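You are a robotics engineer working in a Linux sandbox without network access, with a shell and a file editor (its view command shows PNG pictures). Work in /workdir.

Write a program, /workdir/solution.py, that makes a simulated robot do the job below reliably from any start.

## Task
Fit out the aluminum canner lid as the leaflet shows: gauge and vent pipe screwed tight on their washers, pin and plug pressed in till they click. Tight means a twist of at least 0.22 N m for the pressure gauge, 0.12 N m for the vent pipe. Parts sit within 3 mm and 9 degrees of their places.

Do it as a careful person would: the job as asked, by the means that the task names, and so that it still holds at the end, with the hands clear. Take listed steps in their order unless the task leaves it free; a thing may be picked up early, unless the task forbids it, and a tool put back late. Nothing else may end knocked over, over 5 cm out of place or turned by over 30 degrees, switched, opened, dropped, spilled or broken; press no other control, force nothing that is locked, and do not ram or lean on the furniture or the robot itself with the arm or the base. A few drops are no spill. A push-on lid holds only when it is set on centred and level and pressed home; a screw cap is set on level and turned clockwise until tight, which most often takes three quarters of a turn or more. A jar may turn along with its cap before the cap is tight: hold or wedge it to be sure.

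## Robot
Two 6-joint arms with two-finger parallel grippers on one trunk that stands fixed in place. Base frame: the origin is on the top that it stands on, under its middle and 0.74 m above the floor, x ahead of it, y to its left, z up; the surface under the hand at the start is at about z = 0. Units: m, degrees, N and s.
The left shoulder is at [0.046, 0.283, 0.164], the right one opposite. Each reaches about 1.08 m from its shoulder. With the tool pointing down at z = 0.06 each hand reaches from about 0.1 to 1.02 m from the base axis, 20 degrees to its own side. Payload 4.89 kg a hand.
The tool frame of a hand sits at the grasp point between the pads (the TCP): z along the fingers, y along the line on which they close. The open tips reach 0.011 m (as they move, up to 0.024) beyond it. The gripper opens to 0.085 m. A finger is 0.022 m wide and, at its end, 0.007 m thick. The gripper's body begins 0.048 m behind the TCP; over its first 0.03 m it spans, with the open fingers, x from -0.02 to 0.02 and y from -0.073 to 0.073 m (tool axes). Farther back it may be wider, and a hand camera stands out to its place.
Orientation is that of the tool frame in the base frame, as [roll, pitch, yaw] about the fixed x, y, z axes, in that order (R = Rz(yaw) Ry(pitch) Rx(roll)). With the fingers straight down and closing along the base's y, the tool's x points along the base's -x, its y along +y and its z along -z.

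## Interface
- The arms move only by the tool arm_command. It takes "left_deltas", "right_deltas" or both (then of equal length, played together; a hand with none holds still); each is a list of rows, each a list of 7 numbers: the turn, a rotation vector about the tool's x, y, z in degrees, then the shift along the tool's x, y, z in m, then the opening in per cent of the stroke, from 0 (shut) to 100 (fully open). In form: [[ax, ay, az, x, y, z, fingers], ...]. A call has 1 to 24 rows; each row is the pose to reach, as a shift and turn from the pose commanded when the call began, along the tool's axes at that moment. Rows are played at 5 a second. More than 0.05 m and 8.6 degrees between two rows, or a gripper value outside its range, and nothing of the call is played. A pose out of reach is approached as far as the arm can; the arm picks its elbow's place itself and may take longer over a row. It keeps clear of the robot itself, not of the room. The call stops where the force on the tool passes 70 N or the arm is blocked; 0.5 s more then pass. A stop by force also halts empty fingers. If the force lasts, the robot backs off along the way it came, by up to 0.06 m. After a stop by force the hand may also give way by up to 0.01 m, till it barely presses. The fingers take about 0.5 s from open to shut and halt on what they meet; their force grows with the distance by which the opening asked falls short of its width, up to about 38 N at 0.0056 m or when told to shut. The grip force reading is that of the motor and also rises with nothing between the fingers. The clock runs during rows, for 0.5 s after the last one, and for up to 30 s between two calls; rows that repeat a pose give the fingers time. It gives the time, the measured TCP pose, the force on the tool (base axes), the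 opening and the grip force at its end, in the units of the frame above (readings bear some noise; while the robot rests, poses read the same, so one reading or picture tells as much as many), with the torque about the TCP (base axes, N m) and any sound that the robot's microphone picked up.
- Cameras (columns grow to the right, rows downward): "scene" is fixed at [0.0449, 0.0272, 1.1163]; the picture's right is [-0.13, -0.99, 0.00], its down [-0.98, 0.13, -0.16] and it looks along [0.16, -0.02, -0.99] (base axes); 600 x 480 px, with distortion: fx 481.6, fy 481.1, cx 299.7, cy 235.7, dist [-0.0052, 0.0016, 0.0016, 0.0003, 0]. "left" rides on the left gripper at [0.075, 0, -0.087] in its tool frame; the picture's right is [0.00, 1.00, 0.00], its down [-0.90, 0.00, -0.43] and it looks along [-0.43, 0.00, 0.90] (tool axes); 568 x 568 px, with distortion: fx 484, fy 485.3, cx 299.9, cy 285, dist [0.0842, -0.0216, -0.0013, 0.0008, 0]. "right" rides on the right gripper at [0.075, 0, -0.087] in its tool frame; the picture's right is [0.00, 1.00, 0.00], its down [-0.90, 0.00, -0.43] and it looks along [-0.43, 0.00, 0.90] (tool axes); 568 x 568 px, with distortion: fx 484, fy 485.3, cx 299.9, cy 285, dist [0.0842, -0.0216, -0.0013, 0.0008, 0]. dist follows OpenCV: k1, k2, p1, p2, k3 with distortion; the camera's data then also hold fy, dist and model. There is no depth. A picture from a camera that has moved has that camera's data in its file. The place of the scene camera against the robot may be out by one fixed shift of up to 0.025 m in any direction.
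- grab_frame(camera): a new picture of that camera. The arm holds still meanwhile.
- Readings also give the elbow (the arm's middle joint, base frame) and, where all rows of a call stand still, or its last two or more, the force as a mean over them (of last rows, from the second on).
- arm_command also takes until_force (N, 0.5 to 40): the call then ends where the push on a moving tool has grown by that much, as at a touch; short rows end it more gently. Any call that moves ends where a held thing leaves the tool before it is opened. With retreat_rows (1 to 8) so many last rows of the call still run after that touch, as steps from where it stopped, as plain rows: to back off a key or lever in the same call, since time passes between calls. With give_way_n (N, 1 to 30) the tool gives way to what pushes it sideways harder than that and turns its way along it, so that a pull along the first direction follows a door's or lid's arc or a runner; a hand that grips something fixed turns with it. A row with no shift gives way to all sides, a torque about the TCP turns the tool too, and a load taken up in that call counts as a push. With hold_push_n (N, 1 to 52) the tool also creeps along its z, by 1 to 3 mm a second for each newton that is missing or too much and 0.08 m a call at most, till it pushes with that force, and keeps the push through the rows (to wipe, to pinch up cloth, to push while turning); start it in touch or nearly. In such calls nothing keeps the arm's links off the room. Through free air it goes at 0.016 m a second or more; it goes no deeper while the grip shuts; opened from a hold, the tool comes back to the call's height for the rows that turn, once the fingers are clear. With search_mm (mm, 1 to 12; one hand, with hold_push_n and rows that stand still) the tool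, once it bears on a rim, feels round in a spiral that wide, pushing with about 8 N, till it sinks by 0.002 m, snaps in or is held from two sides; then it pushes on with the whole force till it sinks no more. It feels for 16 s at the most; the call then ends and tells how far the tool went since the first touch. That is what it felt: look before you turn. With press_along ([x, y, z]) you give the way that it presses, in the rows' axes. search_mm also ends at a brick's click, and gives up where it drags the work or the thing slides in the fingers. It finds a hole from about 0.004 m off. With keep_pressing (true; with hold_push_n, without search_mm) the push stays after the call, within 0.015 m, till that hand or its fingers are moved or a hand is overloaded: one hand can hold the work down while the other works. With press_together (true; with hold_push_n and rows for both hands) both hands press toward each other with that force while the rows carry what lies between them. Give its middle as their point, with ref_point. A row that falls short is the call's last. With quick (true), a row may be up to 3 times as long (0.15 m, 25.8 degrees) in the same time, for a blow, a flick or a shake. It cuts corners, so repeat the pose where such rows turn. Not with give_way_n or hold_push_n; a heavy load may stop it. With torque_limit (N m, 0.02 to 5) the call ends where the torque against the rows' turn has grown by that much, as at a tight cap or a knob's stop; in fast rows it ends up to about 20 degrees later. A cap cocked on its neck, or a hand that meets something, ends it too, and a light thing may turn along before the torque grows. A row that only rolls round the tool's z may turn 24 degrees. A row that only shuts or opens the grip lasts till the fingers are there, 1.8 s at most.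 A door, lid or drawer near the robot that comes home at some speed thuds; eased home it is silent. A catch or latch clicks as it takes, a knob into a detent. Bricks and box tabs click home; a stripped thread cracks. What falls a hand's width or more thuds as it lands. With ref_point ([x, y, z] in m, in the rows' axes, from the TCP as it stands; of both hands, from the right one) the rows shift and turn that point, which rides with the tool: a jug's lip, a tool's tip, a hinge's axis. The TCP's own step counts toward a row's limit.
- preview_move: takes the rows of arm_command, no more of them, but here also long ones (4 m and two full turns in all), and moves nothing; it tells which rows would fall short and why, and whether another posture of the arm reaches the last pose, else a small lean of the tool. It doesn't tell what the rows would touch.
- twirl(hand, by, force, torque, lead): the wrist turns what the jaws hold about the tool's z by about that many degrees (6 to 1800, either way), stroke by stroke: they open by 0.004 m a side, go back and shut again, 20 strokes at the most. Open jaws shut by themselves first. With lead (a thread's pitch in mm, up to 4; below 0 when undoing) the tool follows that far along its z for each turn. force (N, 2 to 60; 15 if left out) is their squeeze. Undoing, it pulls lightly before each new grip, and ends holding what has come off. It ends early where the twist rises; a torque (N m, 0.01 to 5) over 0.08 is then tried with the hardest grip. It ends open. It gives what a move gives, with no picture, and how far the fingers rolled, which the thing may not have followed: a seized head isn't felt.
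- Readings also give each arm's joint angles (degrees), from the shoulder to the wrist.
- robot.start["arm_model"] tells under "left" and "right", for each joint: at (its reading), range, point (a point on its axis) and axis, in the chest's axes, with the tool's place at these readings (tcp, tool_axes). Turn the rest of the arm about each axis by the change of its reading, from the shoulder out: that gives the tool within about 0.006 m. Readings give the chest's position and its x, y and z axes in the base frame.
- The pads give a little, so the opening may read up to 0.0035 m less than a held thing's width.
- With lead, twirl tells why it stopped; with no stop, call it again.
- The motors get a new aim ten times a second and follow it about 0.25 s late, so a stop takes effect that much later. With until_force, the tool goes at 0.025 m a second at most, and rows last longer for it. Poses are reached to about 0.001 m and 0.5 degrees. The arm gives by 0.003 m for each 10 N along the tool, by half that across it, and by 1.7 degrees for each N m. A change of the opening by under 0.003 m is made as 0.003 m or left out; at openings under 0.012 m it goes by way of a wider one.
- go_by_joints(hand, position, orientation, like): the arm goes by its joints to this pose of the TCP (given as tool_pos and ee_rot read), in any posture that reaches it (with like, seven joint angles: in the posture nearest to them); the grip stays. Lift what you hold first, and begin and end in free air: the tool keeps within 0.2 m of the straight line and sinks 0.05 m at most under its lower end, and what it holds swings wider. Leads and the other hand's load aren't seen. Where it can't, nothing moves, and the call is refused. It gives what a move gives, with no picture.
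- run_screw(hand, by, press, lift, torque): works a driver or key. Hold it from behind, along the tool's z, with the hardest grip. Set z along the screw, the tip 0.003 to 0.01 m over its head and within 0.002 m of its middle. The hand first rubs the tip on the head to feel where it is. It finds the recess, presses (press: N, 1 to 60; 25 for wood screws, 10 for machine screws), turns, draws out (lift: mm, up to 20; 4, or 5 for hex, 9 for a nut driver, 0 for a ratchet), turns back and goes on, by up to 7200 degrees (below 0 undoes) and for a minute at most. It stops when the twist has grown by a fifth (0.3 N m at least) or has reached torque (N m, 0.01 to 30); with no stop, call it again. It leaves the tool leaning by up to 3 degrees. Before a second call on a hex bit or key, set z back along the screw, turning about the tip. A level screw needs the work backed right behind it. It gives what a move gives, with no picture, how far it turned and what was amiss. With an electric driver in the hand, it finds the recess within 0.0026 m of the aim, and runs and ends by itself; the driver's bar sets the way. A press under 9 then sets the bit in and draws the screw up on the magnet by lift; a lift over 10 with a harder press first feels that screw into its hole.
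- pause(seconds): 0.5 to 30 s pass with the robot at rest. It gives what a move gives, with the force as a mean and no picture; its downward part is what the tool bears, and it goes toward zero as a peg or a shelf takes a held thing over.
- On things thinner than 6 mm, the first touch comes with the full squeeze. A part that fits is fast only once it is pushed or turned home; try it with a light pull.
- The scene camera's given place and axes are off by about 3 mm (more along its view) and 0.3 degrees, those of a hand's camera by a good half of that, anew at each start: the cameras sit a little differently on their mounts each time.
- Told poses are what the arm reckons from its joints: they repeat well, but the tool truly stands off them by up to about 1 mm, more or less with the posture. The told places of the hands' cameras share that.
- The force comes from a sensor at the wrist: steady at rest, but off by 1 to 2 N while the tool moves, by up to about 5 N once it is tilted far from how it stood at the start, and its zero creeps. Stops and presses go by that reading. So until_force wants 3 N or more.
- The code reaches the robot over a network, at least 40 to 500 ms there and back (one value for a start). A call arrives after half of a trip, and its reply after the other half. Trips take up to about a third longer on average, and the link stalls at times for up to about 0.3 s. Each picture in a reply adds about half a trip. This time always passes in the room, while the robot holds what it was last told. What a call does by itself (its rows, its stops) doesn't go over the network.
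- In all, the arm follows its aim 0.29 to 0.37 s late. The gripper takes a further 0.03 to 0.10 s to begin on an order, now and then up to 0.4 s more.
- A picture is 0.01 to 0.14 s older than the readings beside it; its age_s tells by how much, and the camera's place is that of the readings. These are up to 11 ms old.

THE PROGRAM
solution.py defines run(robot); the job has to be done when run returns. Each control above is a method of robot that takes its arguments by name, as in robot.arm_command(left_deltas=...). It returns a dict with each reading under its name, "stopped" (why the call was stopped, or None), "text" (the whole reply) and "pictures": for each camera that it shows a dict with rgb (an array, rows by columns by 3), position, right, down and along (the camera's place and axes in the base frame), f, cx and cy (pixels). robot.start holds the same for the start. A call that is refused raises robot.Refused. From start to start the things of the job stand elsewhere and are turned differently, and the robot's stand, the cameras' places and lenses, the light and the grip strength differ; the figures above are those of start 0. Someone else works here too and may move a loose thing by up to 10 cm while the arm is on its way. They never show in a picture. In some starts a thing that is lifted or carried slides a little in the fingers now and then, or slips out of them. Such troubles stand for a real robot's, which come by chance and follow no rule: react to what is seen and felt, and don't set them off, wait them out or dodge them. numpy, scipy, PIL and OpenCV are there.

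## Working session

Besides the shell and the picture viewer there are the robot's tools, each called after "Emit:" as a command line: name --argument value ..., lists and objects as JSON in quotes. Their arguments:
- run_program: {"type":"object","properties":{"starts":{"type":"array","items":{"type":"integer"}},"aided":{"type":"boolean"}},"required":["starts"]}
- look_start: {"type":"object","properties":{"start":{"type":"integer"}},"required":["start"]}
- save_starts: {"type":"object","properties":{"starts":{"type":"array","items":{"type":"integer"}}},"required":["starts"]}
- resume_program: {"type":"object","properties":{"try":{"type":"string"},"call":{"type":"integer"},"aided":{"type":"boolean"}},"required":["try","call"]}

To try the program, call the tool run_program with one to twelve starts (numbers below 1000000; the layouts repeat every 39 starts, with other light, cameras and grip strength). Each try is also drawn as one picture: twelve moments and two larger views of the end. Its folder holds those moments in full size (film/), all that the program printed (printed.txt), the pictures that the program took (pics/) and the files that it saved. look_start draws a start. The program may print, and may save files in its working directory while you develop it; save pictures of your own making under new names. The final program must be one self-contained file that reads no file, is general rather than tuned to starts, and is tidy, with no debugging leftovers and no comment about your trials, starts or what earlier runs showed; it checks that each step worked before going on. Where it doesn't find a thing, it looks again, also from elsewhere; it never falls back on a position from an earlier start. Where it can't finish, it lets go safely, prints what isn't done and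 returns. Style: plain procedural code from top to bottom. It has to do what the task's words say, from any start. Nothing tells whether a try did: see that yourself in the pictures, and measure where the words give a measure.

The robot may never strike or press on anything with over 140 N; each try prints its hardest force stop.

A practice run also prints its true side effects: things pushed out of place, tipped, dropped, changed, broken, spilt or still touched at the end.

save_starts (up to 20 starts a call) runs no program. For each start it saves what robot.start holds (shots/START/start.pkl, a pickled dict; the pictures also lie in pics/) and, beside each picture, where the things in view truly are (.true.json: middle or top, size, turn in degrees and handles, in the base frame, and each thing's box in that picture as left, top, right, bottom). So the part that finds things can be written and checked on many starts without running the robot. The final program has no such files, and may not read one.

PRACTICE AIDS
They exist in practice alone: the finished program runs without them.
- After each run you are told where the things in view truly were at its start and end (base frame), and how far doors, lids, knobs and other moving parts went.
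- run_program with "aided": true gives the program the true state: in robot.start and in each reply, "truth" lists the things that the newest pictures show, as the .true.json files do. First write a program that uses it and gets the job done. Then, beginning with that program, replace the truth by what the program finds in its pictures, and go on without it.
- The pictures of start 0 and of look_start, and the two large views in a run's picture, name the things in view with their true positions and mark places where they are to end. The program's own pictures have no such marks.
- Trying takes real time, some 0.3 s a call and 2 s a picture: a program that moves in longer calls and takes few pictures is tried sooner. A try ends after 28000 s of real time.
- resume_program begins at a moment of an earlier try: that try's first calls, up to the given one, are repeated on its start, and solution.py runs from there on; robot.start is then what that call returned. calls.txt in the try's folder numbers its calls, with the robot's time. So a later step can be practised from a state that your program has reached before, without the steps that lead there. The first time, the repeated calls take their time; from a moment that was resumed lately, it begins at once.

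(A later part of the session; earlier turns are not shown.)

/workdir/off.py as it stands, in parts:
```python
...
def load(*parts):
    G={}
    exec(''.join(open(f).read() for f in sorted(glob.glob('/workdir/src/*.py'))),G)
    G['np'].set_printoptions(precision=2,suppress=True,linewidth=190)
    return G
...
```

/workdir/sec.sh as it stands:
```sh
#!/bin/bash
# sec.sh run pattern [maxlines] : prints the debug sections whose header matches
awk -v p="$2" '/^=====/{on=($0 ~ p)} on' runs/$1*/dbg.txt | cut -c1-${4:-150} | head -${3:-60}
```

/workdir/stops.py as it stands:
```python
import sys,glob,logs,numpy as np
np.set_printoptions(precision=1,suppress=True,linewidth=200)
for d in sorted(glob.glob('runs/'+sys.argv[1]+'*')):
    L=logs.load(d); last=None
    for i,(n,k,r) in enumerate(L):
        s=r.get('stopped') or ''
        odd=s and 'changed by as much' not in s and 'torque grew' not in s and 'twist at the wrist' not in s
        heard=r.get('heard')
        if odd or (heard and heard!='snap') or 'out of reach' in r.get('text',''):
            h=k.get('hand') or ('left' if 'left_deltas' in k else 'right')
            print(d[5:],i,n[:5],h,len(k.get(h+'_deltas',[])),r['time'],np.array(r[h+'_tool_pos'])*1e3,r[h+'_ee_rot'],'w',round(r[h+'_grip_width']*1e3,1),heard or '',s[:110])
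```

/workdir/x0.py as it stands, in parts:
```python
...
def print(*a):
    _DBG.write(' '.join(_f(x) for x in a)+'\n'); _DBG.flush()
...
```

Emit:
run_program --starts '[119,121,122,126,130,131,133,134,139,140,146,149]' --aided true

```text
start 119: the program ran to its end; ended at 2331 s after 886 calls; force stops 0; side effects: none; picture: runs/040_start119/film.png
truly, at the start (base frame, m): aluminum lid middle [0.284, 0.02, 0.016], turned -91.0 degrees; red washer middle [0.364, -0.291, 0.028], turned -86.0 degrees; blue washer middle [0.312, -0.294, 0.028], turned -86.0 degrees; weight regulator middle [0.427, -0.19, 0.024], turned 97.0 degrees; weight ring middle [0.235, 0.339, 0.005], turned 26.0 degrees; weight ring middle [0.308, 0.333, 0.005], turned 167.0 degrees; pressure gauge middle [0.099, 0.275, 0.012], turned -1.0 degrees; vent pipe middle [0.434, 0.246, 0.009], turned -80.0 degrees; lock pin middle [0.174, 0.394, 0.009], turned -103.0 degrees; safety plug middle [0.174, -0.185, 0.01], turned 45.0 degrees; leaflet middle [0.583, -0.021, 0.133], turned -93.0 degrees; fitting block middle [0.29, 0.25, 0.009], turned -90.0 degrees
truly, at the end (base frame, m): aluminum lid middle [0.282, 0.021, 0.016], turned -91.0 degrees; red washer middle [0.324, 0.021, 0.031], turned -123.0 degrees; blue washer middle [0.234, 0.022, 0.031], turned -117.0 degrees; weight regulator middle [0.234, 0.022, 0.072], turned 97.0 degrees; weight ring middle [0.234, 0.022, 0.068], turned 175.0 degrees; weight ring middle [0.234, 0.021, 0.058], turned -45.0 degrees; pressure gauge middle [0.324, 0.021, 0.063], turned -91.0 degrees; vent pipe middle [0.234, 0.022, 0.046], turned -54.0 degrees; lock pin middle [0.279, 0.095, 0.03], turned -38.0 degrees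; safety plug middle [0.277, -0.053, 0.032], turned 59.0 degrees

start 121: the program ran to its end; ended at 1203 s after 564 calls; force stops 0; side effects: none; picture: runs/040_start121/film.png
truly, at the start (base frame, m): aluminum lid middle [0.324, 0.029, 0.016], turned 83.0 degrees; red washer middle [0.415, -0.234, 0.028], turned -94.0 degrees; blue washer middle [0.363, -0.23, 0.028], turned -94.0 degrees; weight ring middle [0.276, 0.494, 0.005], turned 59.0 degrees; weight ring middle [0.074, 0.293, 0.005], turned 156.0 degrees; pressure gauge middle [0.497, 0.287, 0.012], turned 128.0 degrees; vent pipe middle [0.318, 0.371, 0.009], turned -75.0 degrees; lock pin middle [0.143, 0.251, 0.009], turned 69.0 degrees; safety plug middle [0.224, -0.184, 0.01], turned 26.0 degrees; leaflet middle [0.685, 0.102, 0.133], turned -86.0 degrees; fitting block middle [0.34, 0.3, 0.009], turned -90.0 degrees; washer block middle [0.363, -0.23, 0.013], turned -94.0 degrees
truly, at the end (base frame, m): aluminum lid middle [0.322, 0.029, 0.016], turned 82.0 degrees; red washer middle [0.281, 0.035, 0.031], turned -110.0 degrees; blue washer middle [0.37, 0.023, 0.031], turned -109.0 degrees; weight regulator middle [0.37, 0.023, 0.072], turned -27.0 degrees; weight ring middle [0.37, 0.022, 0.068], turned 7.0 degrees; weight ring middle [0.37, 0.023, 0.058], turned 89.0 degrees; pressure gauge middle [0.281, 0.034, 0.063], turned 79.0 degrees; vent pipe middle [0.37, 0.023, 0.046], turned -154.0 degrees; lock pin middle [0.317, -0.045, 0.03], turned -27.0 degrees; safety plug middle [0.336, 0.102, 0.032], turned 48.0 degrees

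start 122: the program ran to its end; ended at 1556 s after 676 calls; force stops 0; side effects: none; picture: runs/040_start122/film.png
truly, at the start (base frame, m): aluminum lid middle [0.257, -0.032, 0.016], turned 180.0 degrees; red washer middle [0.526, -0.243, 0.028], turned -64.0 degrees; blue washer middle [0.479, -0.266, 0.028], turned -64.0 degrees; weight regulator middle [0.162, -0.383, 0.024], turned 15.0 degrees; weight ring middle [0.372, 0.376, 0.005], turned 42.0 degrees; weight ring middle [0.266, 0.385, 0.005], turned -125.0 degrees; pressure gauge middle [0.312, 0.164, 0.012], turned -120.0 degrees; vent pipe middle [0.484, 0.32, 0.009], turned 64.0 degrees; lock pin middle [0.154, 0.161, 0.009], turned 169.0 degrees; safety plug middle [0.445, -0.207, 0.01], turned 105.0 degrees; leaflet middle [0.678, 0.078, 0.133], turned -81.0 degrees; washer block middle [0.479, -0.266, 0.013], turned -64.0 degrees; fitting block middle [0.34, 0.25, 0.009], turned -90.0 degrees
truly, at the end (base frame, m): aluminum lid middle [0.255, -0.034, 0.016], turned -180.0 degrees; red washer middle [0.255, -0.076, 0.031], turned -27.0 degrees; weight regulator middle [0.255, 0.015, 0.072], turned 179.0 degrees; weight ring middle [0.256, 0.015, 0.058], turned 28.0 degrees; weight ring middle [0.256, 0.015, 0.068], turned -140.0 degrees; pressure gauge middle [0.256, -0.075, 0.063], turned 172.0 degrees; lock pin middle [0.329, -0.03, 0.03], turned -23.0 degrees; safety plug middle [0.181, -0.03, 0.031], turned -175.0 degrees

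start 126: the program ran to its end; ended at 1490 s after 605 calls; force stops 0; side effects: none; picture: runs/040_start126/film.png
truly, at the start (base frame, m): aluminum lid middle [0.233, -0.094, 0.016], turned 0.0 degrees; red washer middle [0.336, -0.351, 0.028], turned -96.0 degrees; weight regulator middle [0.292, -0.464, 0.024], turned -85.0 degrees; weight ring middle [0.166, 0.315, 0.005], turned 0.0 degrees; weight ring middle [0.224, 0.24, 0.005], turned 150.0 degrees; pressure gauge middle [0.311, 0.087, 0.012], turned 105.0 degrees; lock pin middle [0.314, 0.345, 0.009], turned -29.0 degrees; safety plug middle [0.258, -0.264, 0.01], turned -123.0 degrees; leaflet middle [0.593, 0.039, 0.133], turned -108.0 degrees; washer block middle [0.284, -0.345, 0.013], turned -96.0 degrees
truly, at the end (base frame, m): aluminum lid middle [0.232, -0.093, 0.016], turned 0.0 degrees; weight regulator middle [0.232, -0.141, 0.072], turned -70.0 degrees; weight ring middle [0.233, -0.141, 0.058], turned -104.0 degrees; weight ring middle [0.232, -0.141, 0.068], turned 121.0 degrees; pressure gauge middle [0.232, -0.052, 0.063], turned 4.0 degrees; lock pin middle [0.158, -0.097, 0.031], turned 73.0 degrees; safety plug middle [0.306, -0.097, 0.032], turned -106.0 degrees

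start 130: the program ran to its end; ended at 1203 s after 523 calls; force stops 0; side effects: none; picture: runs/040_start130/film.png
truly, at the start (base frame, m): aluminum lid middle [0.324, -0.086, 0.016], turned -84.0 degrees; red washer middle [0.371, -0.312, 0.028], turned -90.0 degrees; blue washer middle [0.319, -0.313, 0.028], turned -90.0 degrees; weight regulator middle [0.281, -0.461, 0.024], turned -33.0 degrees; weight ring middle [0.357, 0.34, 0.005], turned 89.0 degrees; weight ring middle [0.329, 0.278, 0.005], turned 116.0 degrees; vent pipe middle [0.105, 0.011, 0.009], turned -4.0 degrees; lock pin middle [0.193, 0.261, 0.009], turned -22.0 degrees; safety plug middle [0.133, -0.177, 0.01], turned -170.0 degrees; leaflet middle [0.627, -0.002, 0.133], turned -90.0 degrees; fitting block middle [0.29, 0.15, 0.009], turned -90.0 degrees
truly, at the end (base frame, m): aluminum lid middle [0.323, -0.086, 0.016], turned -84.0 degrees; red washer middle [0.364, -0.083, 0.031], turned -111.0 degrees; weight regulator middle [0.276, -0.091, 0.072], turned -12.0 degrees; weight ring middle [0.275, -0.09, 0.068], turned 34.0 degrees; weight ring middle [0.276, -0.09, 0.058], turned 90.0 degrees; pressure gauge middle [0.364, -0.082, 0.063], turned -83.0 degrees; lock pin middle [0.311, -0.013, 0.031], turned 49.0 degrees; safety plug middle [0.326, -0.16, 0.032], turned -151.0 degrees

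start 131: the program ran to its end; ended at 1304 s after 581 calls; force stops 0; side effects: none; picture: runs/040_start131/film.png
truly, at the start (base frame, m): aluminum lid middle [0.356, -0.046, 0.016], turned -81.0 degrees; red washer middle [0.403, -0.34, 0.028], turned -105.0 degrees; blue washer middle [0.353, -0.326, 0.028], turned -105.0 degrees; weight regulator middle [0.159, -0.135, 0.024], turned -99.0 degrees; weight ring middle [0.343, 0.342, 0.005], turned 49.0 degrees; weight ring middle [0.294, 0.414, 0.005], turned 73.0 degrees; pressure gauge middle [0.462, 0.187, 0.041], turned -111.0 degrees; vent pipe middle [0.19, 0.37, 0.009], turned -134.0 degrees; lock pin middle [0.248, 0.317, 0.009], turned 86.0 degrees; safety plug middle [0.16, -0.324, 0.01], turned 29.0 degrees; leaflet middle [0.64, -0.136, 0.133], turned -89.0 degrees; fitting block middle [0.29, 0.2, 0.009], turned -90.0 degrees; washer block middle [0.353, -0.326, 0.013], turned -105.0 degrees
truly, at the end (base frame, m): weight ring middle [0.306, -0.054, 0.068], turned 52.0 degrees

start 133: the program ran to its end; ended at 1245 s after 556 calls; force stops 0; side effects: none; picture: runs/040_start133/film.png
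truly, at the start (base frame, m): aluminum lid middle [0.302, 0.049, 0.016], turned -81.0 degrees; red washer middle [0.24, -0.221, 0.028], turned -91.0 degrees; blue washer middle [0.188, -0.22, 0.028], turned -91.0 degrees; weight regulator middle [0.288, -0.3, 0.024], turned -82.0 degrees; weight ring middle [0.257, 0.396, 0.005], turned 161.0 degrees; weight ring middle [0.065, 0.276, 0.005], turned -88.0 degrees; pressure gauge middle [0.412, 0.296, 0.012], turned -62.0 degrees; lock pin middle [0.34, 0.379, 0.009], turned 52.0 degrees; safety plug middle [0.083, 0.049, 0.01], turned -31.0 degrees; leaflet middle [0.594, 0.082, 0.133], turned -85.0 degrees; fitting block middle [0.24, 0.3, 0.009], turned -90.0 degrees
truly, at the end (base frame, m): weight ring middle [0.254, 0.04, 0.058], turned 175.0 degrees

start 134: the program ran to its end; ended at 1464 s after 593 calls; force stops 0; side effects: none; picture: runs/040_start134/film.png
truly, at the start (base frame, m): aluminum lid middle [0.278, -0.11, 0.016], turned -178.0 degrees; red washer middle [0.371, -0.364, 0.028], turned -90.0 degrees; blue washer middle [0.319, -0.363, 0.028], turned -90.0 degrees; weight regulator middle [0.38, -0.479, 0.024], turned -42.0 degrees; weight ring middle [0.461, 0.256, 0.005], turned -11.0 degrees; weight ring middle [0.077, 0.283, 0.005], turned -37.0 degrees; pressure gauge middle [0.112, 0.277, 0.017], turned 51.0 degrees; vent pipe middle [0.515, 0.094, 0.009], turned 5.0 degrees; lock pin middle [0.362, 0.278, 0.009], turned 54.0 degrees; safety plug middle [0.22, -0.283, 0.01], turned -50.0 degrees; leaflet middle [0.591, -0.18, 0.133], turned -86.0 degrees; washer block middle [0.319, -0.363, 0.013], turned -90.0 degrees; fitting block middle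 [0.29, 0.15, 0.009], turned -90.0 degrees
truly, at the end (base frame, m): aluminum lid middle [0.277, -0.11, 0.016], turned -178.0 degrees; weight ring middle [0.276, -0.062, 0.068], turned -140.0 degrees; safety plug middle [0.203, -0.109, 0.031], turned -48.0 degrees

start 139: the program ran to its end; ended at 1333 s after 563 calls; force stops 0; side effects: none; picture: runs/040_start139/film.png
truly, at the start (base frame, m): aluminum lid middle [0.23, -0.045, 0.016], turned 1.0 degrees; red washer middle [0.326, -0.264, 0.028], turned -56.0 degrees; blue washer middle [0.283, -0.293, 0.028], turned -56.0 degrees; weight regulator middle [0.184, -0.466, 0.024], turned 65.0 degrees; weight ring middle [0.499, 0.22, 0.005], turned -84.0 degrees; pressure gauge middle [0.418, 0.438, 0.012], turned -55.0 degrees; vent pipe middle [0.382, 0.155, 0.009], turned 85.0 degrees; lock pin middle [0.267, 0.412, 0.009], turned -150.0 degrees; safety plug middle [0.277, -0.379, 0.01], turned -110.0 degrees; leaflet middle [0.61, -0.157, 0.133], turned -95.0 degrees; washer block middle [0.283, -0.293, 0.013], turned -56.0 degrees
truly, at the end (base frame, m): aluminum lid middle [0.229, -0.046, 0.016], turned 1.0 degrees; weight regulator middle [0.23, -0.094, 0.072], turned 141.0 degrees; weight ring middle [0.231, -0.093, 0.068], turned -129.0 degrees; weight ring middle [0.23, -0.094, 0.058], turned -41.0 degrees; pressure gauge middle [0.228, -0.004, 0.063], turned 1.0 degrees; lock pin middle [0.155, -0.051, 0.03], turned -139.0 degrees; safety plug middle [0.303, -0.048, 0.031], turned -88.0 degrees

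start 140: the program ran to its end; ended at 1250 s after 551 calls; force stops 0; side effects: none; picture: runs/040_start140/film.png
truly, at the start (base frame, m): aluminum lid middle [0.289, -0.041, 0.016], turned 2.0 degrees; red washer middle [0.373, -0.238, 0.028], turned -75.0 degrees; blue washer middle [0.323, -0.251, 0.028], turned -75.0 degrees; weight regulator middle [0.028, -0.293, 0.024], turned 133.0 degrees; weight ring middle [0.178, 0.367, 0.005], turned 139.0 degrees; weight ring middle [0.043, 0.224, 0.005], turned -118.0 degrees; pressure gauge middle [0.389, 0.167, 0.012], turned 12.0 degrees; vent pipe middle [0.25, 0.302, 0.009], turned 46.0 degrees; lock pin middle [0.324, 0.4, 0.009], turned 168.0 degrees; leaflet middle [0.663, -0.123, 0.133], turned -90.0 degrees; fitting block middle [0.29, 0.25, 0.009], turned -90.0 degrees; washer block middle [0.323, -0.251, 0.013], turned -75.0 degrees
truly, at the end (base frame, m): aluminum lid middle [0.288, -0.041, 0.016], turned 2.0 degrees; red washer middle [0.286, 0.001, 0.031], turned -116.0 degrees; weight regulator middle [0.289, -0.089, 0.072], turned 165.0 degrees; weight ring middle [0.289, -0.089, 0.068], turned -61.0 degrees; weight ring middle [0.289, -0.089, 0.058], turned -162.0 degrees; pressure gauge middle [0.287, 0.0, 0.063], turned 4.0 degrees; vent pipe middle [0.289, -0.089, 0.046], turned -97.0 degrees; lock pin middle [0.214, -0.048, 0.03], turned -140.0 degrees

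start 146: the program ran to its end; ended at 1097 s after 508 calls; force stops 0; side effects: none; picture: runs/040_start146/film.png
truly, at the start (base frame, m): aluminum lid middle [0.357, -0.004, 0.016], turned -91.0 degrees; red washer middle [0.335, -0.275, 0.028], turned -94.0 degrees; blue washer middle [0.283, -0.271, 0.028], turned -94.0 degrees; weight regulator middle [0.168, -0.354, 0.024], turned -168.0 degrees; weight ring middle [0.498, 0.245, 0.005], turned 90.0 degrees; weight ring middle [0.3, 0.46, 0.005], turned 73.0 degrees; pressure gauge middle [0.443, 0.313, 0.012], turned -140.0 degrees; lock pin middle [0.44, 0.224, 0.009], turned -111.0 degrees; leaflet middle [0.654, 0.064, 0.133], turned -89.0 degrees
truly, at the end (base frame, m): aluminum lid middle [0.355, -0.004, 0.016], turned -91.0 degrees; red washer middle [0.397, -0.005, 0.031], turned -104.0 degrees; blue washer middle [0.307, -0.004, 0.031], turned -119.0 degrees; weight regulator middle [0.307, -0.004, 0.072], turned -50.0 degrees; weight ring middle [0.307, -0.004, 0.058], turned 44.0 degrees; weight ring middle [0.307, -0.004, 0.068], turned -3.0 degrees; pressure gauge middle [0.396, -0.005, 0.063], turned -92.0 degrees; vent pipe middle [0.307, -0.004, 0.046], turned -149.0 degrees; lock pin middle [0.352, 0.07, 0.031], turned 43.0 degrees; safety plug middle [0.35, -0.078, 0.031], turned 41.0 degrees

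start 149: the program ran to its end; ended at 1055 s after 469 calls; force stops 0; side effects: none; picture: runs/040_start149/film.png
truly, at the start (base frame, m): aluminum lid middle [0.329, -0.167, 0.016], turned -171.0 degrees; red washer middle [0.472, -0.405, 0.028], turned -96.0 degrees; blue washer middle [0.42, -0.4, 0.028], turned -96.0 degrees; weight regulator middle [0.375, -0.482, 0.024], turned -56.0 degrees; weight ring middle [0.161, 0.2, 0.005], turned 134.0 degrees; weight ring middle [0.444, 0.267, 0.005], turned -132.0 degrees; pressure gauge middle [0.465, 0.2, 0.041], turned 175.0 degrees; vent pipe middle [0.212, 0.09, 0.009], turned -83.0 degrees; lock pin middle [0.2, 0.033, 0.009], turned 113.0 degrees; safety plug middle [0.542, -0.411, 0.01], turned -113.0 degrees; leaflet middle [0.663, -0.194, 0.133], turned -85.0 degrees; washer block middle [0.42, -0.4, 0.013], turned -96.0 degrees; fitting block middle [0.34, 0.1, 0.009], turned -90.0 degrees
truly, at the end (base frame, m): aluminum lid middle [0.328, -0.167, 0.016], turned -171.0 degrees; red washer middle [0.335, -0.209, 0.031], turned -63.0 degrees; weight ring middle [0.322, -0.12, 0.068], turned 83.0 degrees; pressure gauge middle [0.335, -0.208, 0.063], turned -168.0 degrees; lock pin middle [0.401, -0.152, 0.031], turned 64.0 degrees
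```

```bash
cd /workdir; cat sum.sh; ./sum.sh 040 | cut -c1-260; for d in runs/040_*; do echo "== $d"; grep -E "stroke|tighten|twirl" $d/dbg.txt | awk '{ if ($0 ~ /tighten/) printf "%s ", $NF; else printf "\n  %s | ", substr($0,1,16) } END {print ""}' | grep -E "\| [-0-9]"; grep "SEATED gauge" $d/dbg.txt | cut -c1-100; done
```

```text
#!/bin/bash
for d in runs/$1_*; do echo "## ${d#runs/} $(grep -E 'SEATED gauge' $d/dbg.txt | sed 's/.*tilt/tilt/') $(grep -c 'fitted out' $d/dbg.txt)"; grep -E "Setback|Skipped|Not done" $d/dbg.txt | cut -c1-150; done; python3 stops.py $1 | cut -c1-190
## 040_start119 tilt 0 0 yaw -91.0 -91 1
Setback with the vent: the block's hole is not where it was.
Setback with the ring 1: the lid is not to be found.
Setback with the ring 1: the lid is not to be found.
Setback with the ring 2: the lid is not to be found.
## 040_start121 tilt 0 0 yaw 79.0 83 1
Setback with the regulator: the regulator is no longer where it was.
## 040_start122 tilt 0 0 yaw 172.0 180 1
Setback with the vent: the vent has dropped.
Setback with the vent: the vent has dropped.
Setback with the regulator: the regulator has dropped.
Setback with the ring 1: the ring 1 has dropped.
## 040_start126 tilt 0 0 yaw 4.0 1 1
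Setback with the vent: the fingers missed the vent.
## 040_start130 tilt 0 0 yaw -83.0 -84 1
## 040_start131 tilt 0 0 yaw -83.0 -81 1
Setback with the plug: the plug has dropped.
Setback with the pin: the pin has dropped.
Setback with the ring 1: the ring 1 has dropped.
## 040_start133 tilt 0 0 yaw -99.0 -81 1
## 040_start134 tilt 0 0 yaw 179.0 -178 1
## 040_start139 tilt 0 0 yaw 1.0 1 1
Setback with the regulator: the fingers missed the regulator.
## 040_start140 tilt 0 0 yaw 4.0 2 1
Setback with the ring 2: the ring 2 has dropped.
## 040_start146 tilt 0 0 yaw -92.0 -91 1
## 040_start149 tilt 0 0 yaw -168.0 -171 1
040_start119 103 arm_c right 22 264.8 [175.3 325.7  78.2] [179.8, 37.7, -90.5] w 85.1  
040_start121 459 arm_c left 7 971.2 [ 105.5 -303.    40.1] [-179.9, -40.0, -120.2] w 20.2  
040_start122 210 arm_c left 22 484.8 [471.6 404.7 107.3] [179.8, 0.0, -55.6] w 0.0  stopped in row 11 (left hand): the held thing left the tool; the commanded pose is now the measured one
040_start122 262 arm_c left 7 624.3 [424.1 479.4  70.7] [-179.9, 20.0, -90.0] w 0.0  stopped in row 6 (left hand): the held thing left the tool; the commanded pose is now the measured one
040_start122 527 arm_c left 20 1176.2 [ 245.8 -284.7  110.9] [-179.7, -54.7, -173.0] w 10.0  stopped in row 6 (left hand): the held thing left the tool; the commanded pose is now the measure
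040_start122 604 arm_c left 19 1392.7 [320.   79.9 128.6] [179.9, 0.2, 146.4] w 31.4 thud stopped in row 13 (left hand): the held thing left the tool; the commanded pose is now the measured 
040_start131 75 arm_c left 7 190.3 [ 159.5 -324.9   79.1] [179.9, 20.1, 90.1] w 13.2  stopped in row 6 (left hand): the held thing left the tool; the commanded pose is now the measured one
040_start131 135 arm_c right 24 306.5 [288.6 351.7 221. ] [-176.4, 4.9, -94.9] w 8.4 thud stopped in row 13 (right hand): the held thing left the tool; the commanded pose is now the measured
040_start131 522 arm_c right 7 1156.8 [344.5 345.4  79.4] [-179.7, 0.1, -120.0] w 31.2  stopped in row 7 (right hand): the held thing left the tool; the commanded pose is now the measured on
040_start139 471 arm_c left 6 1106.2 [ 192.1 -458.9   35.7] [180.0, 39.9, 45.0] w 31.7  
040_start140 521 arm_c right 7 1185.8 [178.5 366.3  85.8] [179.9, 19.7, -30.0] w 30.4  stopped in row 7 (right hand): the held thing left the tool; the commanded pose is now the measured one
== runs/040_start119
    twirl |#427 p  | 0.1 0.17 0.22 
    stroke 1075 |# | -0.0 0.09 -0.03 0.06 0.16 0.26 0.21 0.35 
     SEATED gauge true-belief [-0.9 0.7 0.5] tilt 0 0 yaw -91.0 -91
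== runs/040_start121
    twirl |#230 p  | 0.11 0.14 0.17 0.18 
    stroke 1074 |# | 0.02 -0.01 0.08 0.05 0.04 0.13 0.2 0.23 0.23 0.29 0.32 
     SEATED gauge true-belief [-0.6 -0.6 0.5] tilt 0 0 yaw 79.0 83
== runs/040_start122
    twirl |#311 p  | 0.1 0.17 0.23 
    stroke 1073 |# | -0.04 0.08 -0.0 0.05 0.07 0.03 0.3 0.21 0.26 0.18 0.32 0.22 0.44 
     SEATED gauge true-belief [-0.0 0.3 0.5] tilt 0 0 yaw 172.0 180
== runs/040_start126
    twirl |#349 p  | 0.14 0.21 
    stroke 1074 |# | -0.05 0.06 0.03 0.11 0.21 0.26 0.32 
     SEATED gauge true-belief [0.8 -0.3 0.5] tilt 0 0 yaw 4.0 1
== runs/040_start130
    twirl |#262 p  | 0.06 0.13 0.2 
    stroke 1074 |# | -0.0 0.01 0.08 0.08 0.21 0.07 0.33 0.23 
     SEATED gauge true-belief [-0.7 -0.7 0.5] tilt 0 0 yaw -83.0 -84
== runs/040_start131
    twirl |#340 p  | 0.17 0.18 
    stroke 1074 |# | 0.09 0.09 0.14 0.15 0.3 0.08 0.23 0.26 0.34 
     SEATED gauge true-belief [-1.0 -0.6 0.5] tilt 0 0 yaw -83.0 -81
== runs/040_start133
    twirl |#264 p  | 0.1 0.15 0.17 
    stroke 1089 |# | 0.0 0.07 0.07 0.14 0.2 0.31 0.2 0.24 0.25 0.35 
     SEATED gauge true-belief [-0.1 -0.4 0.5] tilt 0 0 yaw -99.0 -81
== runs/040_start134
    twirl |#275 p  | -0.01 -0.0 0.01 0.01 0.0 0.03 
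    stroke 1074 |# | -0.03 0.0 0.01 0.14 0.15 0.1 0.24 0.19 0.27 0.34 
     SEATED gauge true-belief [0.2 0.7 0.5] tilt 0 0 yaw 179.0 -178
== runs/040_start139
    twirl |#268 p  | 0.09 0.13 0.2 
    stroke 1071 |# | 0.0 -0.03 0.09 0.07 0.1 0.13 0.21 0.21 0.26 0.31 
     SEATED gauge true-belief [-0.8 -0.7 0.5] tilt 0 0 yaw 1.0 1
== runs/040_start140
    twirl |#258 p  | 0.09 0.15 0.14 0.14 0.14 0.13 
    stroke 1072 |# | 0.06 0.06 0.11 0.14 0.16 0.19 0.26 0.28 0.3 
     SEATED gauge true-belief [0.5 -0.2 0.5] tilt 0 0 yaw 4.0 2
== runs/040_start146
    twirl |#230 p  | 0.07 0.12 0.14 0.16 0.15 0.17 
    stroke 1074 |# | 0.01 0.07 0.18 0.26 0.19 0.13 0.21 0.32 0.31 
     SEATED gauge true-belief [-2.1 0.4 0.5] tilt 0 0 yaw -92.0 -91
== runs/040_start149
    twirl |#250 p  | 0.15 0.16 0.18 
    stroke 1074 |# | 0.05 0.12 0.15 0.18 0.2 0.28 0.29 
     SEATED gauge true-belief [0.1 0.9 0.5] tilt 0 0 yaw -168.0 -171
```

```bash
cd /workdir && cat > t53.py <<'E'
import sys,glob,logs,numpy as np
d,name,a,b=sys.argv[1:5]
L=logs.load('runs/'+d)
for j in range(int(a),int(b)):
    n,k,r=L[j]
    if n not in('arm_command','twirl'): continue
    T={t['name']:t for t in r.get('truth') or []}
    h='left' if 'left_deltas' in k or k.get('hand')=='left' else 'right'
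    g=T.get(name,{}); 
    print(j,n[:5],len(k.get(h+'_deltas',[])),np.round(np.array(g.get('centre',[0,0,0]))*1e3).astype(int),g.get('yaw'),g.get('tilt'),'tool',np.array(r[h+'_tool_pos'])*1e3,r[h+'_ee_rot'],r[h+'_ft_force'],r[h+'_ft_torque'][2],r[h+'_grip_width'],r.get('fingers rolled',''),(r.get('stopped') or '')[:70])
E
grep -n "twirl" runs/040_start134/dbg.txt | cut -c1-250; python3 t53.py 040_start134 "vent pipe" 268 292 | cut -c1-220; python3 t53.py 040_start134 "vent pipe" 320 330 | cut -c1-220
```

```text
143:  twirl |#274 p [276.7 -60.9 58.3] F [0.2 0.9 -0.2] Tz 0.0 w 27.1  {'fingers rolled': 750.0, 'strokes': 6}
145:  twirl |#275 p [276.0 -61.4 57.4] F [0.5 0.5 0.3] Tz 0.0 w 25.9 the twist at the wrist rose to the torque ask {'fingers rolled': 253.0, 'strokes': 4}
268 arm_c 5 [276 -62  49] -73.0 0 tool [276.6 -61.1  61.2] [-179.7, 0.1, -132.7] [0.8, 0.8, 1.3] 0.0 0.0173  stopped in row 4 (right hand): the force on the tool changed by as muc
269 arm_c 2 [276 -62  49] -73.0 0 tool [276.8 -61.2  61.2] [179.9, 0.0, -132.7] [-2.6, 1.1, 4.2] -0.01 0.0173  
270 arm_c 2 [276 -62  49] -73.0 0 tool [276.8 -61.2  61.2] [179.9, 0.0, -132.7] [0.7, 0.7, 1.5] 0.01 0.0173  
271 arm_c 2 [276 -62  49] -73.0 0 tool [277.2 -61.1  61.1] [179.9, 0.0, -132.7] [0.7, 0.6, 1.4] 0.0 0.0271  
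272 arm_c 1 [276 -62  49] -73.0 0 tool [276.1 -60.8  61.2] [179.9, 0.0, -132.7] [0.8, 0.2, 1.1] 0.01 0.0271  
273 arm_c 2 [276 -62  49] -73.0 0 tool [276.3 -60.9  61.3] [-179.9, -0.1, -132.7] [3.6, -4.2, 0.9] 0.03 0.0173  
274 twirl 0 [276 -62  47] -103.0 0 tool [276.7 -60.9  58.3] [179.6, 0.1, -163.1] [0.2, 0.9, -0.2] 0.0 0.0271 750.0 
275 twirl 0 [276 -62  47] -54.0 0 tool [276.  -61.4  57.4] [179.7, -0.6, 126.8] [0.5, 0.5, 0.3] 0.0 0.0259 253.0 the twist at the wrist rose to the torque asked for
276 arm_c 1 [276 -62  47] -54.0 0 tool [276.  -61.4  57.5] [179.7, -0.6, 126.8] [0.6, 0.8, 0.2] 0.01 0.0259  
277 arm_c 1 [276 -62  47] -54.0 0 tool [276.  -61.4  57.4] [179.7, -0.6, 126.8] [0.7, 0.6, 0.5] 0.0 0.0259  
278 arm_c 1 [276 -62  47] -54.0 0 tool [276.  -61.4  57.4] [179.7, -0.6, 126.8] [0.7, 0.9, 0.4] 0.0 0.0259  
279 arm_c 1 [276 -62  47] -54.0 0 tool [276.  -61.4  57.4] [179.7, -0.6, 126.8] [0.8, 0.4, 0.5] 0.0 0.0259  
280 arm_c 1 [276 -62  47] -54.0 0 tool [276.  -61.4  57.4] [179.7, -0.6, 126.8] [0.9, 0.7, 0.3] 0.0 0.0259  
281 arm_c 1 [276 -62  47] -54.0 0 tool [276.  -61.4  57.5] [179.7, -0.6, 126.8] [0.9, 0.6, 0.4] 0.0 0.0259  
282 arm_c 2 [275 -62  47] -54.0 0 tool [275.9 -61.4  57.5] [179.7, -0.6, 126.8] [1.0, 0.3, 0.2] -0.01 0.0173  
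283 arm_c 2 [275 -62  46] -56.0 0 tool [275.9 -61.4  57.5] [179.7, -0.6, 124.8] [0.6, 0.6, -0.4] 0.02 0.0173  
284 arm_c 1 [275 -62  46] -56.0 0 tool [275.9 -61.4  57.5] [179.7, -0.6, 124.8] [1.1, 0.5, -0.3] 0.01 0.0173  
285 arm_c 1 [275 -62  46] -56.0 0 tool [275.9 -61.4  57.5] [179.7, -0.6, 124.8] [0.9, 0.4, 0.0] 0.0 0.0173  
286 arm_c 1 [275 -62  46] -56.0 0 tool [275.9 -61.4  57.5] [179.7, -0.6, 124.8] [0.8, 0.6, 0.1] -0.01 0.0173  
287 arm_c 1 [275 -62  46] -56.0 0 tool [275.9 -61.4  57.5] [179.7, -0.6, 124.8] [0.6, 0.7, -0.1] -0.01 0.0173  
288 arm_c 1 [275 -62  46] -56.0 0 tool [275.9 -61.4  57.5] [179.7, -0.6, 124.8] [0.9, 0.8, -0.1] -0.01 0.0173  
289 arm_c 1 [275 -62  46] -56.0 0 tool [275.9 -61.4  57.5] [179.7, -0.6, 124.7] [0.9, 0.4, 0.0] -0.02 0.0173  
290 arm_c 2 [275 -62  46] -58.0 0 tool [275.9 -61.4  57.5] [179.7, -0.6, 122.8] [1.2, 0.9, 0.9] 0.04 0.0173  
291 arm_c 1 [275 -62  46] -58.0 0 tool [275.9 -61.4  57.5] [179.7, -0.6, 122.7] [0.8, 0.8, 0.7] 0.02 0.0173  
320 arm_c 1 [275 -62  46] -65.0 0 tool [275.9 -61.4  57.5] [179.8, -0.6, 114.7] [0.6, -0.6, 1.3] 0.0 0.0173  
321 arm_c 1 [275 -62  46] -65.0 0 tool [275.9 -61.4  57.5] [179.8, -0.6, 114.7] [1.2, -0.1, 0.9] 0.02 0.0173  
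322 arm_c 1 [275 -62  46] -65.0 0 tool [275.9 -61.4  57.5] [179.8, -0.6, 114.7] [0.4, -0.2, 1.4] 0.05 0.0173  
323 arm_c 1 [275 -62  46] -65.0 0 tool [275.9 -61.4  57.5] [179.8, -0.6, 114.7] [0.2, -0.5, 1.5] -0.01 0.0173  
324 arm_c 1 [275 -62  46] -65.0 0 tool [275.9 -61.4  57.5] [179.8, -0.6, 114.7] [0.9, 0.3, 0.8] 0.04 0.0173  
325 arm_c 2 [275 -62  46] -65.0 0 tool [275.9 -61.4  57.5] [179.8, -0.6, 114.7] [0.6, 0.3, 0.7] 0.0 0.0283  
326 arm_c 7 [275 -62  46] -65.0 0 tool [275.8 -62.  117.2] [179.8, -0.6, 114.7] [0.3, -0.2, -0.1] -0.01 0.0283  
328 arm_c 1 [275 -62  46] -65.0 0 tool [275.9 -61.9 117.3] [179.8, -0.6, 114.7] [0.6, -0.1, -0.3] -0.01 0.0283  
329 arm_c 22 [275 -62  46] -65.0 0 tool [110.3 268.6 105. ] [180.0, 0.0, -104.7] [1.2, 0.4, 0.2] 0.0 0.0852  
```

```bash
cd /workdir && ./sec.sh 040_start133 "gauge" 100 150 | grep -vE "true-belief|tighten" | tail -24
```

```text
     touch 26.6 push [-0.2 -3.5 0.3] moved 1.4
     touch 25.1 push [0.0 -3.1 3.8] moved -0.0
  insert 2 0 short 20.1 |#346 p [342.0 55.8 118.6] F [0.0 -1.3 0.4] Tz -0.03 w 23.2  
     inhand  (tool) [0.1 -1.0 11.6] tilt 0 0 z [30.0 111.0]
     touch 20.2 push [0.0 -1.1 4.0] moved -0.0
  insert -2 0 short 15.2 |#351 p [342.6 53.0 113.7] F [0.3 0.5 0.9] Tz -0.02 w 23.2  
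     inhand  (tool) [-0.7 -0.6 11.7] tilt 0 0 z [25.0 106.0]
     touch 28.2 push [-0.3 1.1 3.9] moved 0.0
  insert 0 1.5 short 23.2 |#356 p [341.1 54.4 121.7] F [0.4 0.7 0.5] Tz -0.01 w 23.2  
     inhand  (tool) [-0.4 -1.1 11.7] tilt 1 0 z [33.0 115.0]
     touch 28.3 push [-0.2 -1.8 4.1] moved 0.0
  insert 0 0 short 23.3 |#361 p [341.6 54.1 121.8] F [-0.1 -0.4 1.0] Tz -0.01 w 23.2  
     inhand  (tool) [-0.2 -1.5 11.8] tilt 1 0 z [33.0 114.0]
     touch 24.3 push [1.5 -0.2 1.4] moved 1.0
     touch 20.6 push [0.6 0.0 0.0] moved -0.3
     touch 20.6 push [-0.2 0.0 5.1] moved 0.0
  insert -2 0 short 15.6 |#370 p [343.0 52.4 114.1] F [-2.2 0.0 0.9] Tz -0.01 w 22.8  
     inhand  (tool) [-0.2 -1.1 12.1] tilt 0 0 z [25.0 106.0]
  stroke 213 |#381 p [342.7 51.5 102.0] F [1.7 -7.3 1.6] Tz 0.02 w 22.8  
  stroke 393 |#385 p [341.4 52.4 101.4] F [-4.2 -6.0 2.3] Tz -0.01 w 22.8  
  stroke 574 |#389 p [342.3 52.1 100.9] F [1.8 -6.2 2.0] Tz 0.02 w 22.8  
  stroke 753 |#393 p [341.3 52.3 100.6] F [0.2 -6.3 2.3] Tz -0.01 w 22.8  
  stroke 933 |#397 p [342.5 51.7 99.3] F [1.8 -6.8 1.6] Tz -0.01 w 22.8  
  stroke 1089 |#402 p [341.7 51.7 99.6] F [0.3 -0.2 0.8] Tz -0.18 w 23.2  the torque grew by the amount asked; the com 
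```

```bash
cd /workdir && cat > t54.py <<'E'
import sys,glob,logs,numpy as np
out=[]
for d in sorted(glob.glob('runs/040_*')+glob.glob('runs/038_*')+glob.glob('runs/035_*')):
    L=logs.load(d); idx=[i for i,(n,k,r) in enumerate(L) if n=='twirl']
    if not idx: continue
    h=L[idx[0]][1]['hand']; r=L[idx[0]-1][2]
    out.append((r[h+'_gripper_force'],d[14:],h[0]))
print(sorted(out))
E
python3 t54.py; python3 t53.py 040_start133 "pressure gauge" 366 404 | cut -c1-170
```

```text
[(20.2, '29', 'r'), (21.1, '140', 'r'), (24.5, '131', 'r'), (25.0, '149', 'l'), (25.1, '113', 'r'), (25.3, '19', 'r'), (25.8, '79', 'r'), (26.0, '112', 'r'), (26.1, '13', 'r'), (26.2, '116', 'r'), (26.3, '139', 'r'), (26.3, '5', 'r'), (26.6, '146', 'r'), (26.6, '84', 'l'), (27.1, '134', 'r'), (27.3, '4', 'r'), (27.8, '22', 'r'), (28.5, '82', 'r'), (29.5, '9', 'l'), (29.8, '114', 'r'), (29.8, '121', 'r'), (30.3, '111', 'r'), (30.5, '133', 'r'), (31.4, '24', 'r'), (31.4, '85', 'r'), (31.8, '126', 'l'), (32.4, '115', 'r'), (32.4, '122', 'r'), (33.6, '23', 'r'), (33.7, '110', 'l'), (33.9, '119', 'l'), (34.0, '130', 'r'), (34.1, '109', 'r'), (34.1, '30', 'r'), (38.8, '16', 'r')]
366 arm_c 12 [343  53  66] -71.0 0 tool [342.7  52.8 114.1] [179.8, -0.1, -71.4] [0.1, 0.3, -0.2] -0.02 0.0228  stopped in row 3 (right hand): the force on the tool chang
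367 arm_c 2 [343  53  66] -71.0 0 tool [342.9  53.1 114.4] [179.7, -0.1, -71.4] [0.4, -0.1, -1.4] -0.02 0.0228  
368 arm_c 10 [344  53  66] -71.0 0 tool [342.9  53.1 114.1] [179.7, -0.1, -71.4] [-0.1, 0.5, 0.2] -0.01 0.0228  stopped in row 2 (right hand): the force on the tool chang
369 arm_c 2 [343  53  66] -71.0 0 tool [342.5  52.7 114.1] [-179.9, 0.1, -71.4] [-0.4, -0.1, 3.7] -0.02 0.0228  
370 arm_c 2 [344  53  66] -71.0 0 tool [343.   52.4 114.1] [-179.9, 0.1, -71.4] [-2.2, 0.0, 0.9] -0.01 0.0228  
371 arm_c 2 [344  53  66] -71.0 0 tool [342.9  52.4 114.1] [-179.5, -0.1, -71.4] [0.4, 0.7, 0.0] -0.01 0.0331  
372 arm_c 4 [344  53  66] -71.0 0 tool [342.3  53.5 102.4] [-179.5, -0.1, -71.4] [0.3, 0.7, 0.5] -0.03 0.0331  
373 arm_c 2 [344  53  66] -71.0 0 tool [342.4  54.  102.5] [-179.6, -0.1, -71.4] [-0.2, 0.2, 0.4] -0.01 0.0228  
374 arm_c 1 [344  53  66] -71.0 0 tool [342.4  54.  102.5] [-179.6, -0.1, -71.4] [-0.2, 0.5, 0.3] -0.01 0.0228  
375 arm_c 1 [344  53  66] -71.0 0 tool [342.4  54.  102.5] [-179.6, -0.1, -71.4] [-0.3, 0.7, 0.4] -0.02 0.0228  
376 arm_c 1 [344  53  66] -71.0 0 tool [342.4  54.  102.5] [-179.6, -0.1, -71.4] [0.0, 0.0, 0.4] -0.01 0.0228  
377 arm_c 1 [344  53  66] -71.0 0 tool [342.4  54.  102.5] [-179.6, -0.1, -71.4] [0.1, 0.2, 0.8] -0.01 0.0228  
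378 arm_c 1 [344  53  66] -71.0 0 tool [342.4  54.  102.5] [-179.6, -0.1, -71.4] [-0.2, 0.3, 0.2] -0.01 0.0228  
379 arm_c 1 [344  53  66] -71.0 0 tool [342.4  54.  102.5] [-179.6, -0.1, -71.4] [-0.1, 0.0, 0.7] -0.01 0.0228  
380 arm_c 24 [344  54  65] 112.0 0 tool [343.7  51.7 102.3] [-180.0, 0.6, 112.2] [4.7, -6.9, 1.9] 0.03 0.0228  
381 arm_c 5 [344  53  65] 76.0 0 tool [342.7  51.5 102. ] [179.9, 0.5, 75.4] [1.7, -7.3, 1.6] 0.02 0.0228  
382 arm_c 2 [344  53  65] 75.0 0 tool [342.7  51.5 101.9] [179.9, 0.5, 75.2] [-0.2, 0.4, -0.1] -0.02 0.072  
383 arm_c 11 [344  53  65] 75.0 0 tool [342.   54.2 101.8] [-179.8, 0.1, -104.6] [0.1, 0.3, 0.2] -0.02 0.072  
384 arm_c 2 [343  54  65] 75.0 0 tool [342.8  54.2 102. ] [-179.7, 0.1, -104.7] [2.6, -0.7, 0.4] -0.03 0.0228  
385 arm_c 24 [342  54  65] -105.0 0 tool [341.4  52.4 101.4] [-179.8, 0.5, 75.3] [-4.2, -6.0, 2.3] -0.01 0.0228  
386 arm_c 2 [342  54  65] -105.0 0 tool [341.4  52.4 101.4] [-179.8, 0.4, 75.3] [0.1, 0.4, -0.1] -0.05 0.072  
387 arm_c 11 [342  54  65] -105.0 0 tool [342.1  54.3 101.3] [-179.9, 0.4, -105.0] [0.0, 0.4, -0.5] -0.02 0.072  
388 arm_c 2 [342  54  65] -105.0 0 tool [341.8  54.4 101.2] [180.0, 0.4, -105.0] [-1.8, 1.3, -0.2] -0.01 0.0228  
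389 arm_c 24 [343  54  64] 75.0 0 tool [342.3  52.1 100.9] [179.9, 0.5, 74.7] [1.8, -6.2, 2.0] 0.02 0.0228  
390 arm_c 2 [343  54  64] 75.0 0 tool [342.3  52.1 100.8] [179.9, 0.4, 74.5] [0.1, 0.4, 0.0] 0.0 0.0727  
391 arm_c 11 [343  54  64] 75.0 0 tool [342.4  54.  100.7] [-179.5, 0.4, -105.2] [0.3, 0.6, 0.0] -0.01 0.0727  
392 arm_c 2 [343  54  64] 75.0 0 tool [342.8  53.8 100.8] [-179.6, 0.4, -105.2] [1.9, -0.3, 0.7] 0.02 0.0228  
393 arm_c 24 [342  54  64] -104.0 0 tool [341.3  52.3 100.6] [-180.0, 0.5, 75.4] [0.2, -6.3, 2.3] -0.01 0.0228  
394 arm_c 2 [342  54  64] -105.0 0 tool [341.2  52.3 100.5] [-179.9, 0.4, 75.3] [0.2, 0.3, 0.2] -0.04 0.072  
395 arm_c 11 [342  54  64] -105.0 0 tool [342.3  54.  100.1] [-179.6, 0.0, -104.6] [0.4, 0.2, 0.4] -0.01 0.072  
396 arm_c 2 [342  54  64] -105.0 0 tool [341.9  54.2 100. ] [-179.7, 0.0, -104.7] [-2.6, 0.3, 0.5] 0.0 0.0228  
397 arm_c 24 [343  53  63] 75.0 0 tool [342.5  51.7  99.3] [179.9, 0.5, 75.2] [1.8, -6.8, 1.6] -0.01 0.0228  
398 arm_c 2 [343  53  63] 75.0 0 tool [342.4  51.8  99.3] [179.9, 0.5, 75.0] [0.3, 0.5, 0.9] -0.05 0.0725  
399 arm_c 11 [343  53  63] 75.0 0 tool [342.4  54.1  99.9] [-179.8, 0.2, -104.7] [0.2, 0.0, -0.3] -0.03 0.0725  
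400 arm_c 2 [343  53  63] 75.0 0 tool [342.8  54.1 100. ] [-179.8, 0.2, -104.7] [1.6, 0.3, -0.4] 0.0 0.0228  
401 arm_c 24 [343  53  63] -15.0 0 tool [343.1  52.2  99.9] [-179.7, 0.4, 165.3] [3.1, -6.0, 1.1] 0.03 0.0228  
402 arm_c 24 [342  54  63] -80.0 0 tool [341.7  51.7  99.6] [-179.9, 0.5, 99.8] [0.3, -0.2, 0.8] -0.18 0.0232  stopped in row 19 (right hand): the torque grew by the amou
403 arm_c 2 [342  54  63] -81.0 0 tool [341.6  51.7  99.6] [-179.8, 0.4, 98.4] [1.3, 0.7, 0.4] 0.02 0.0232  
```

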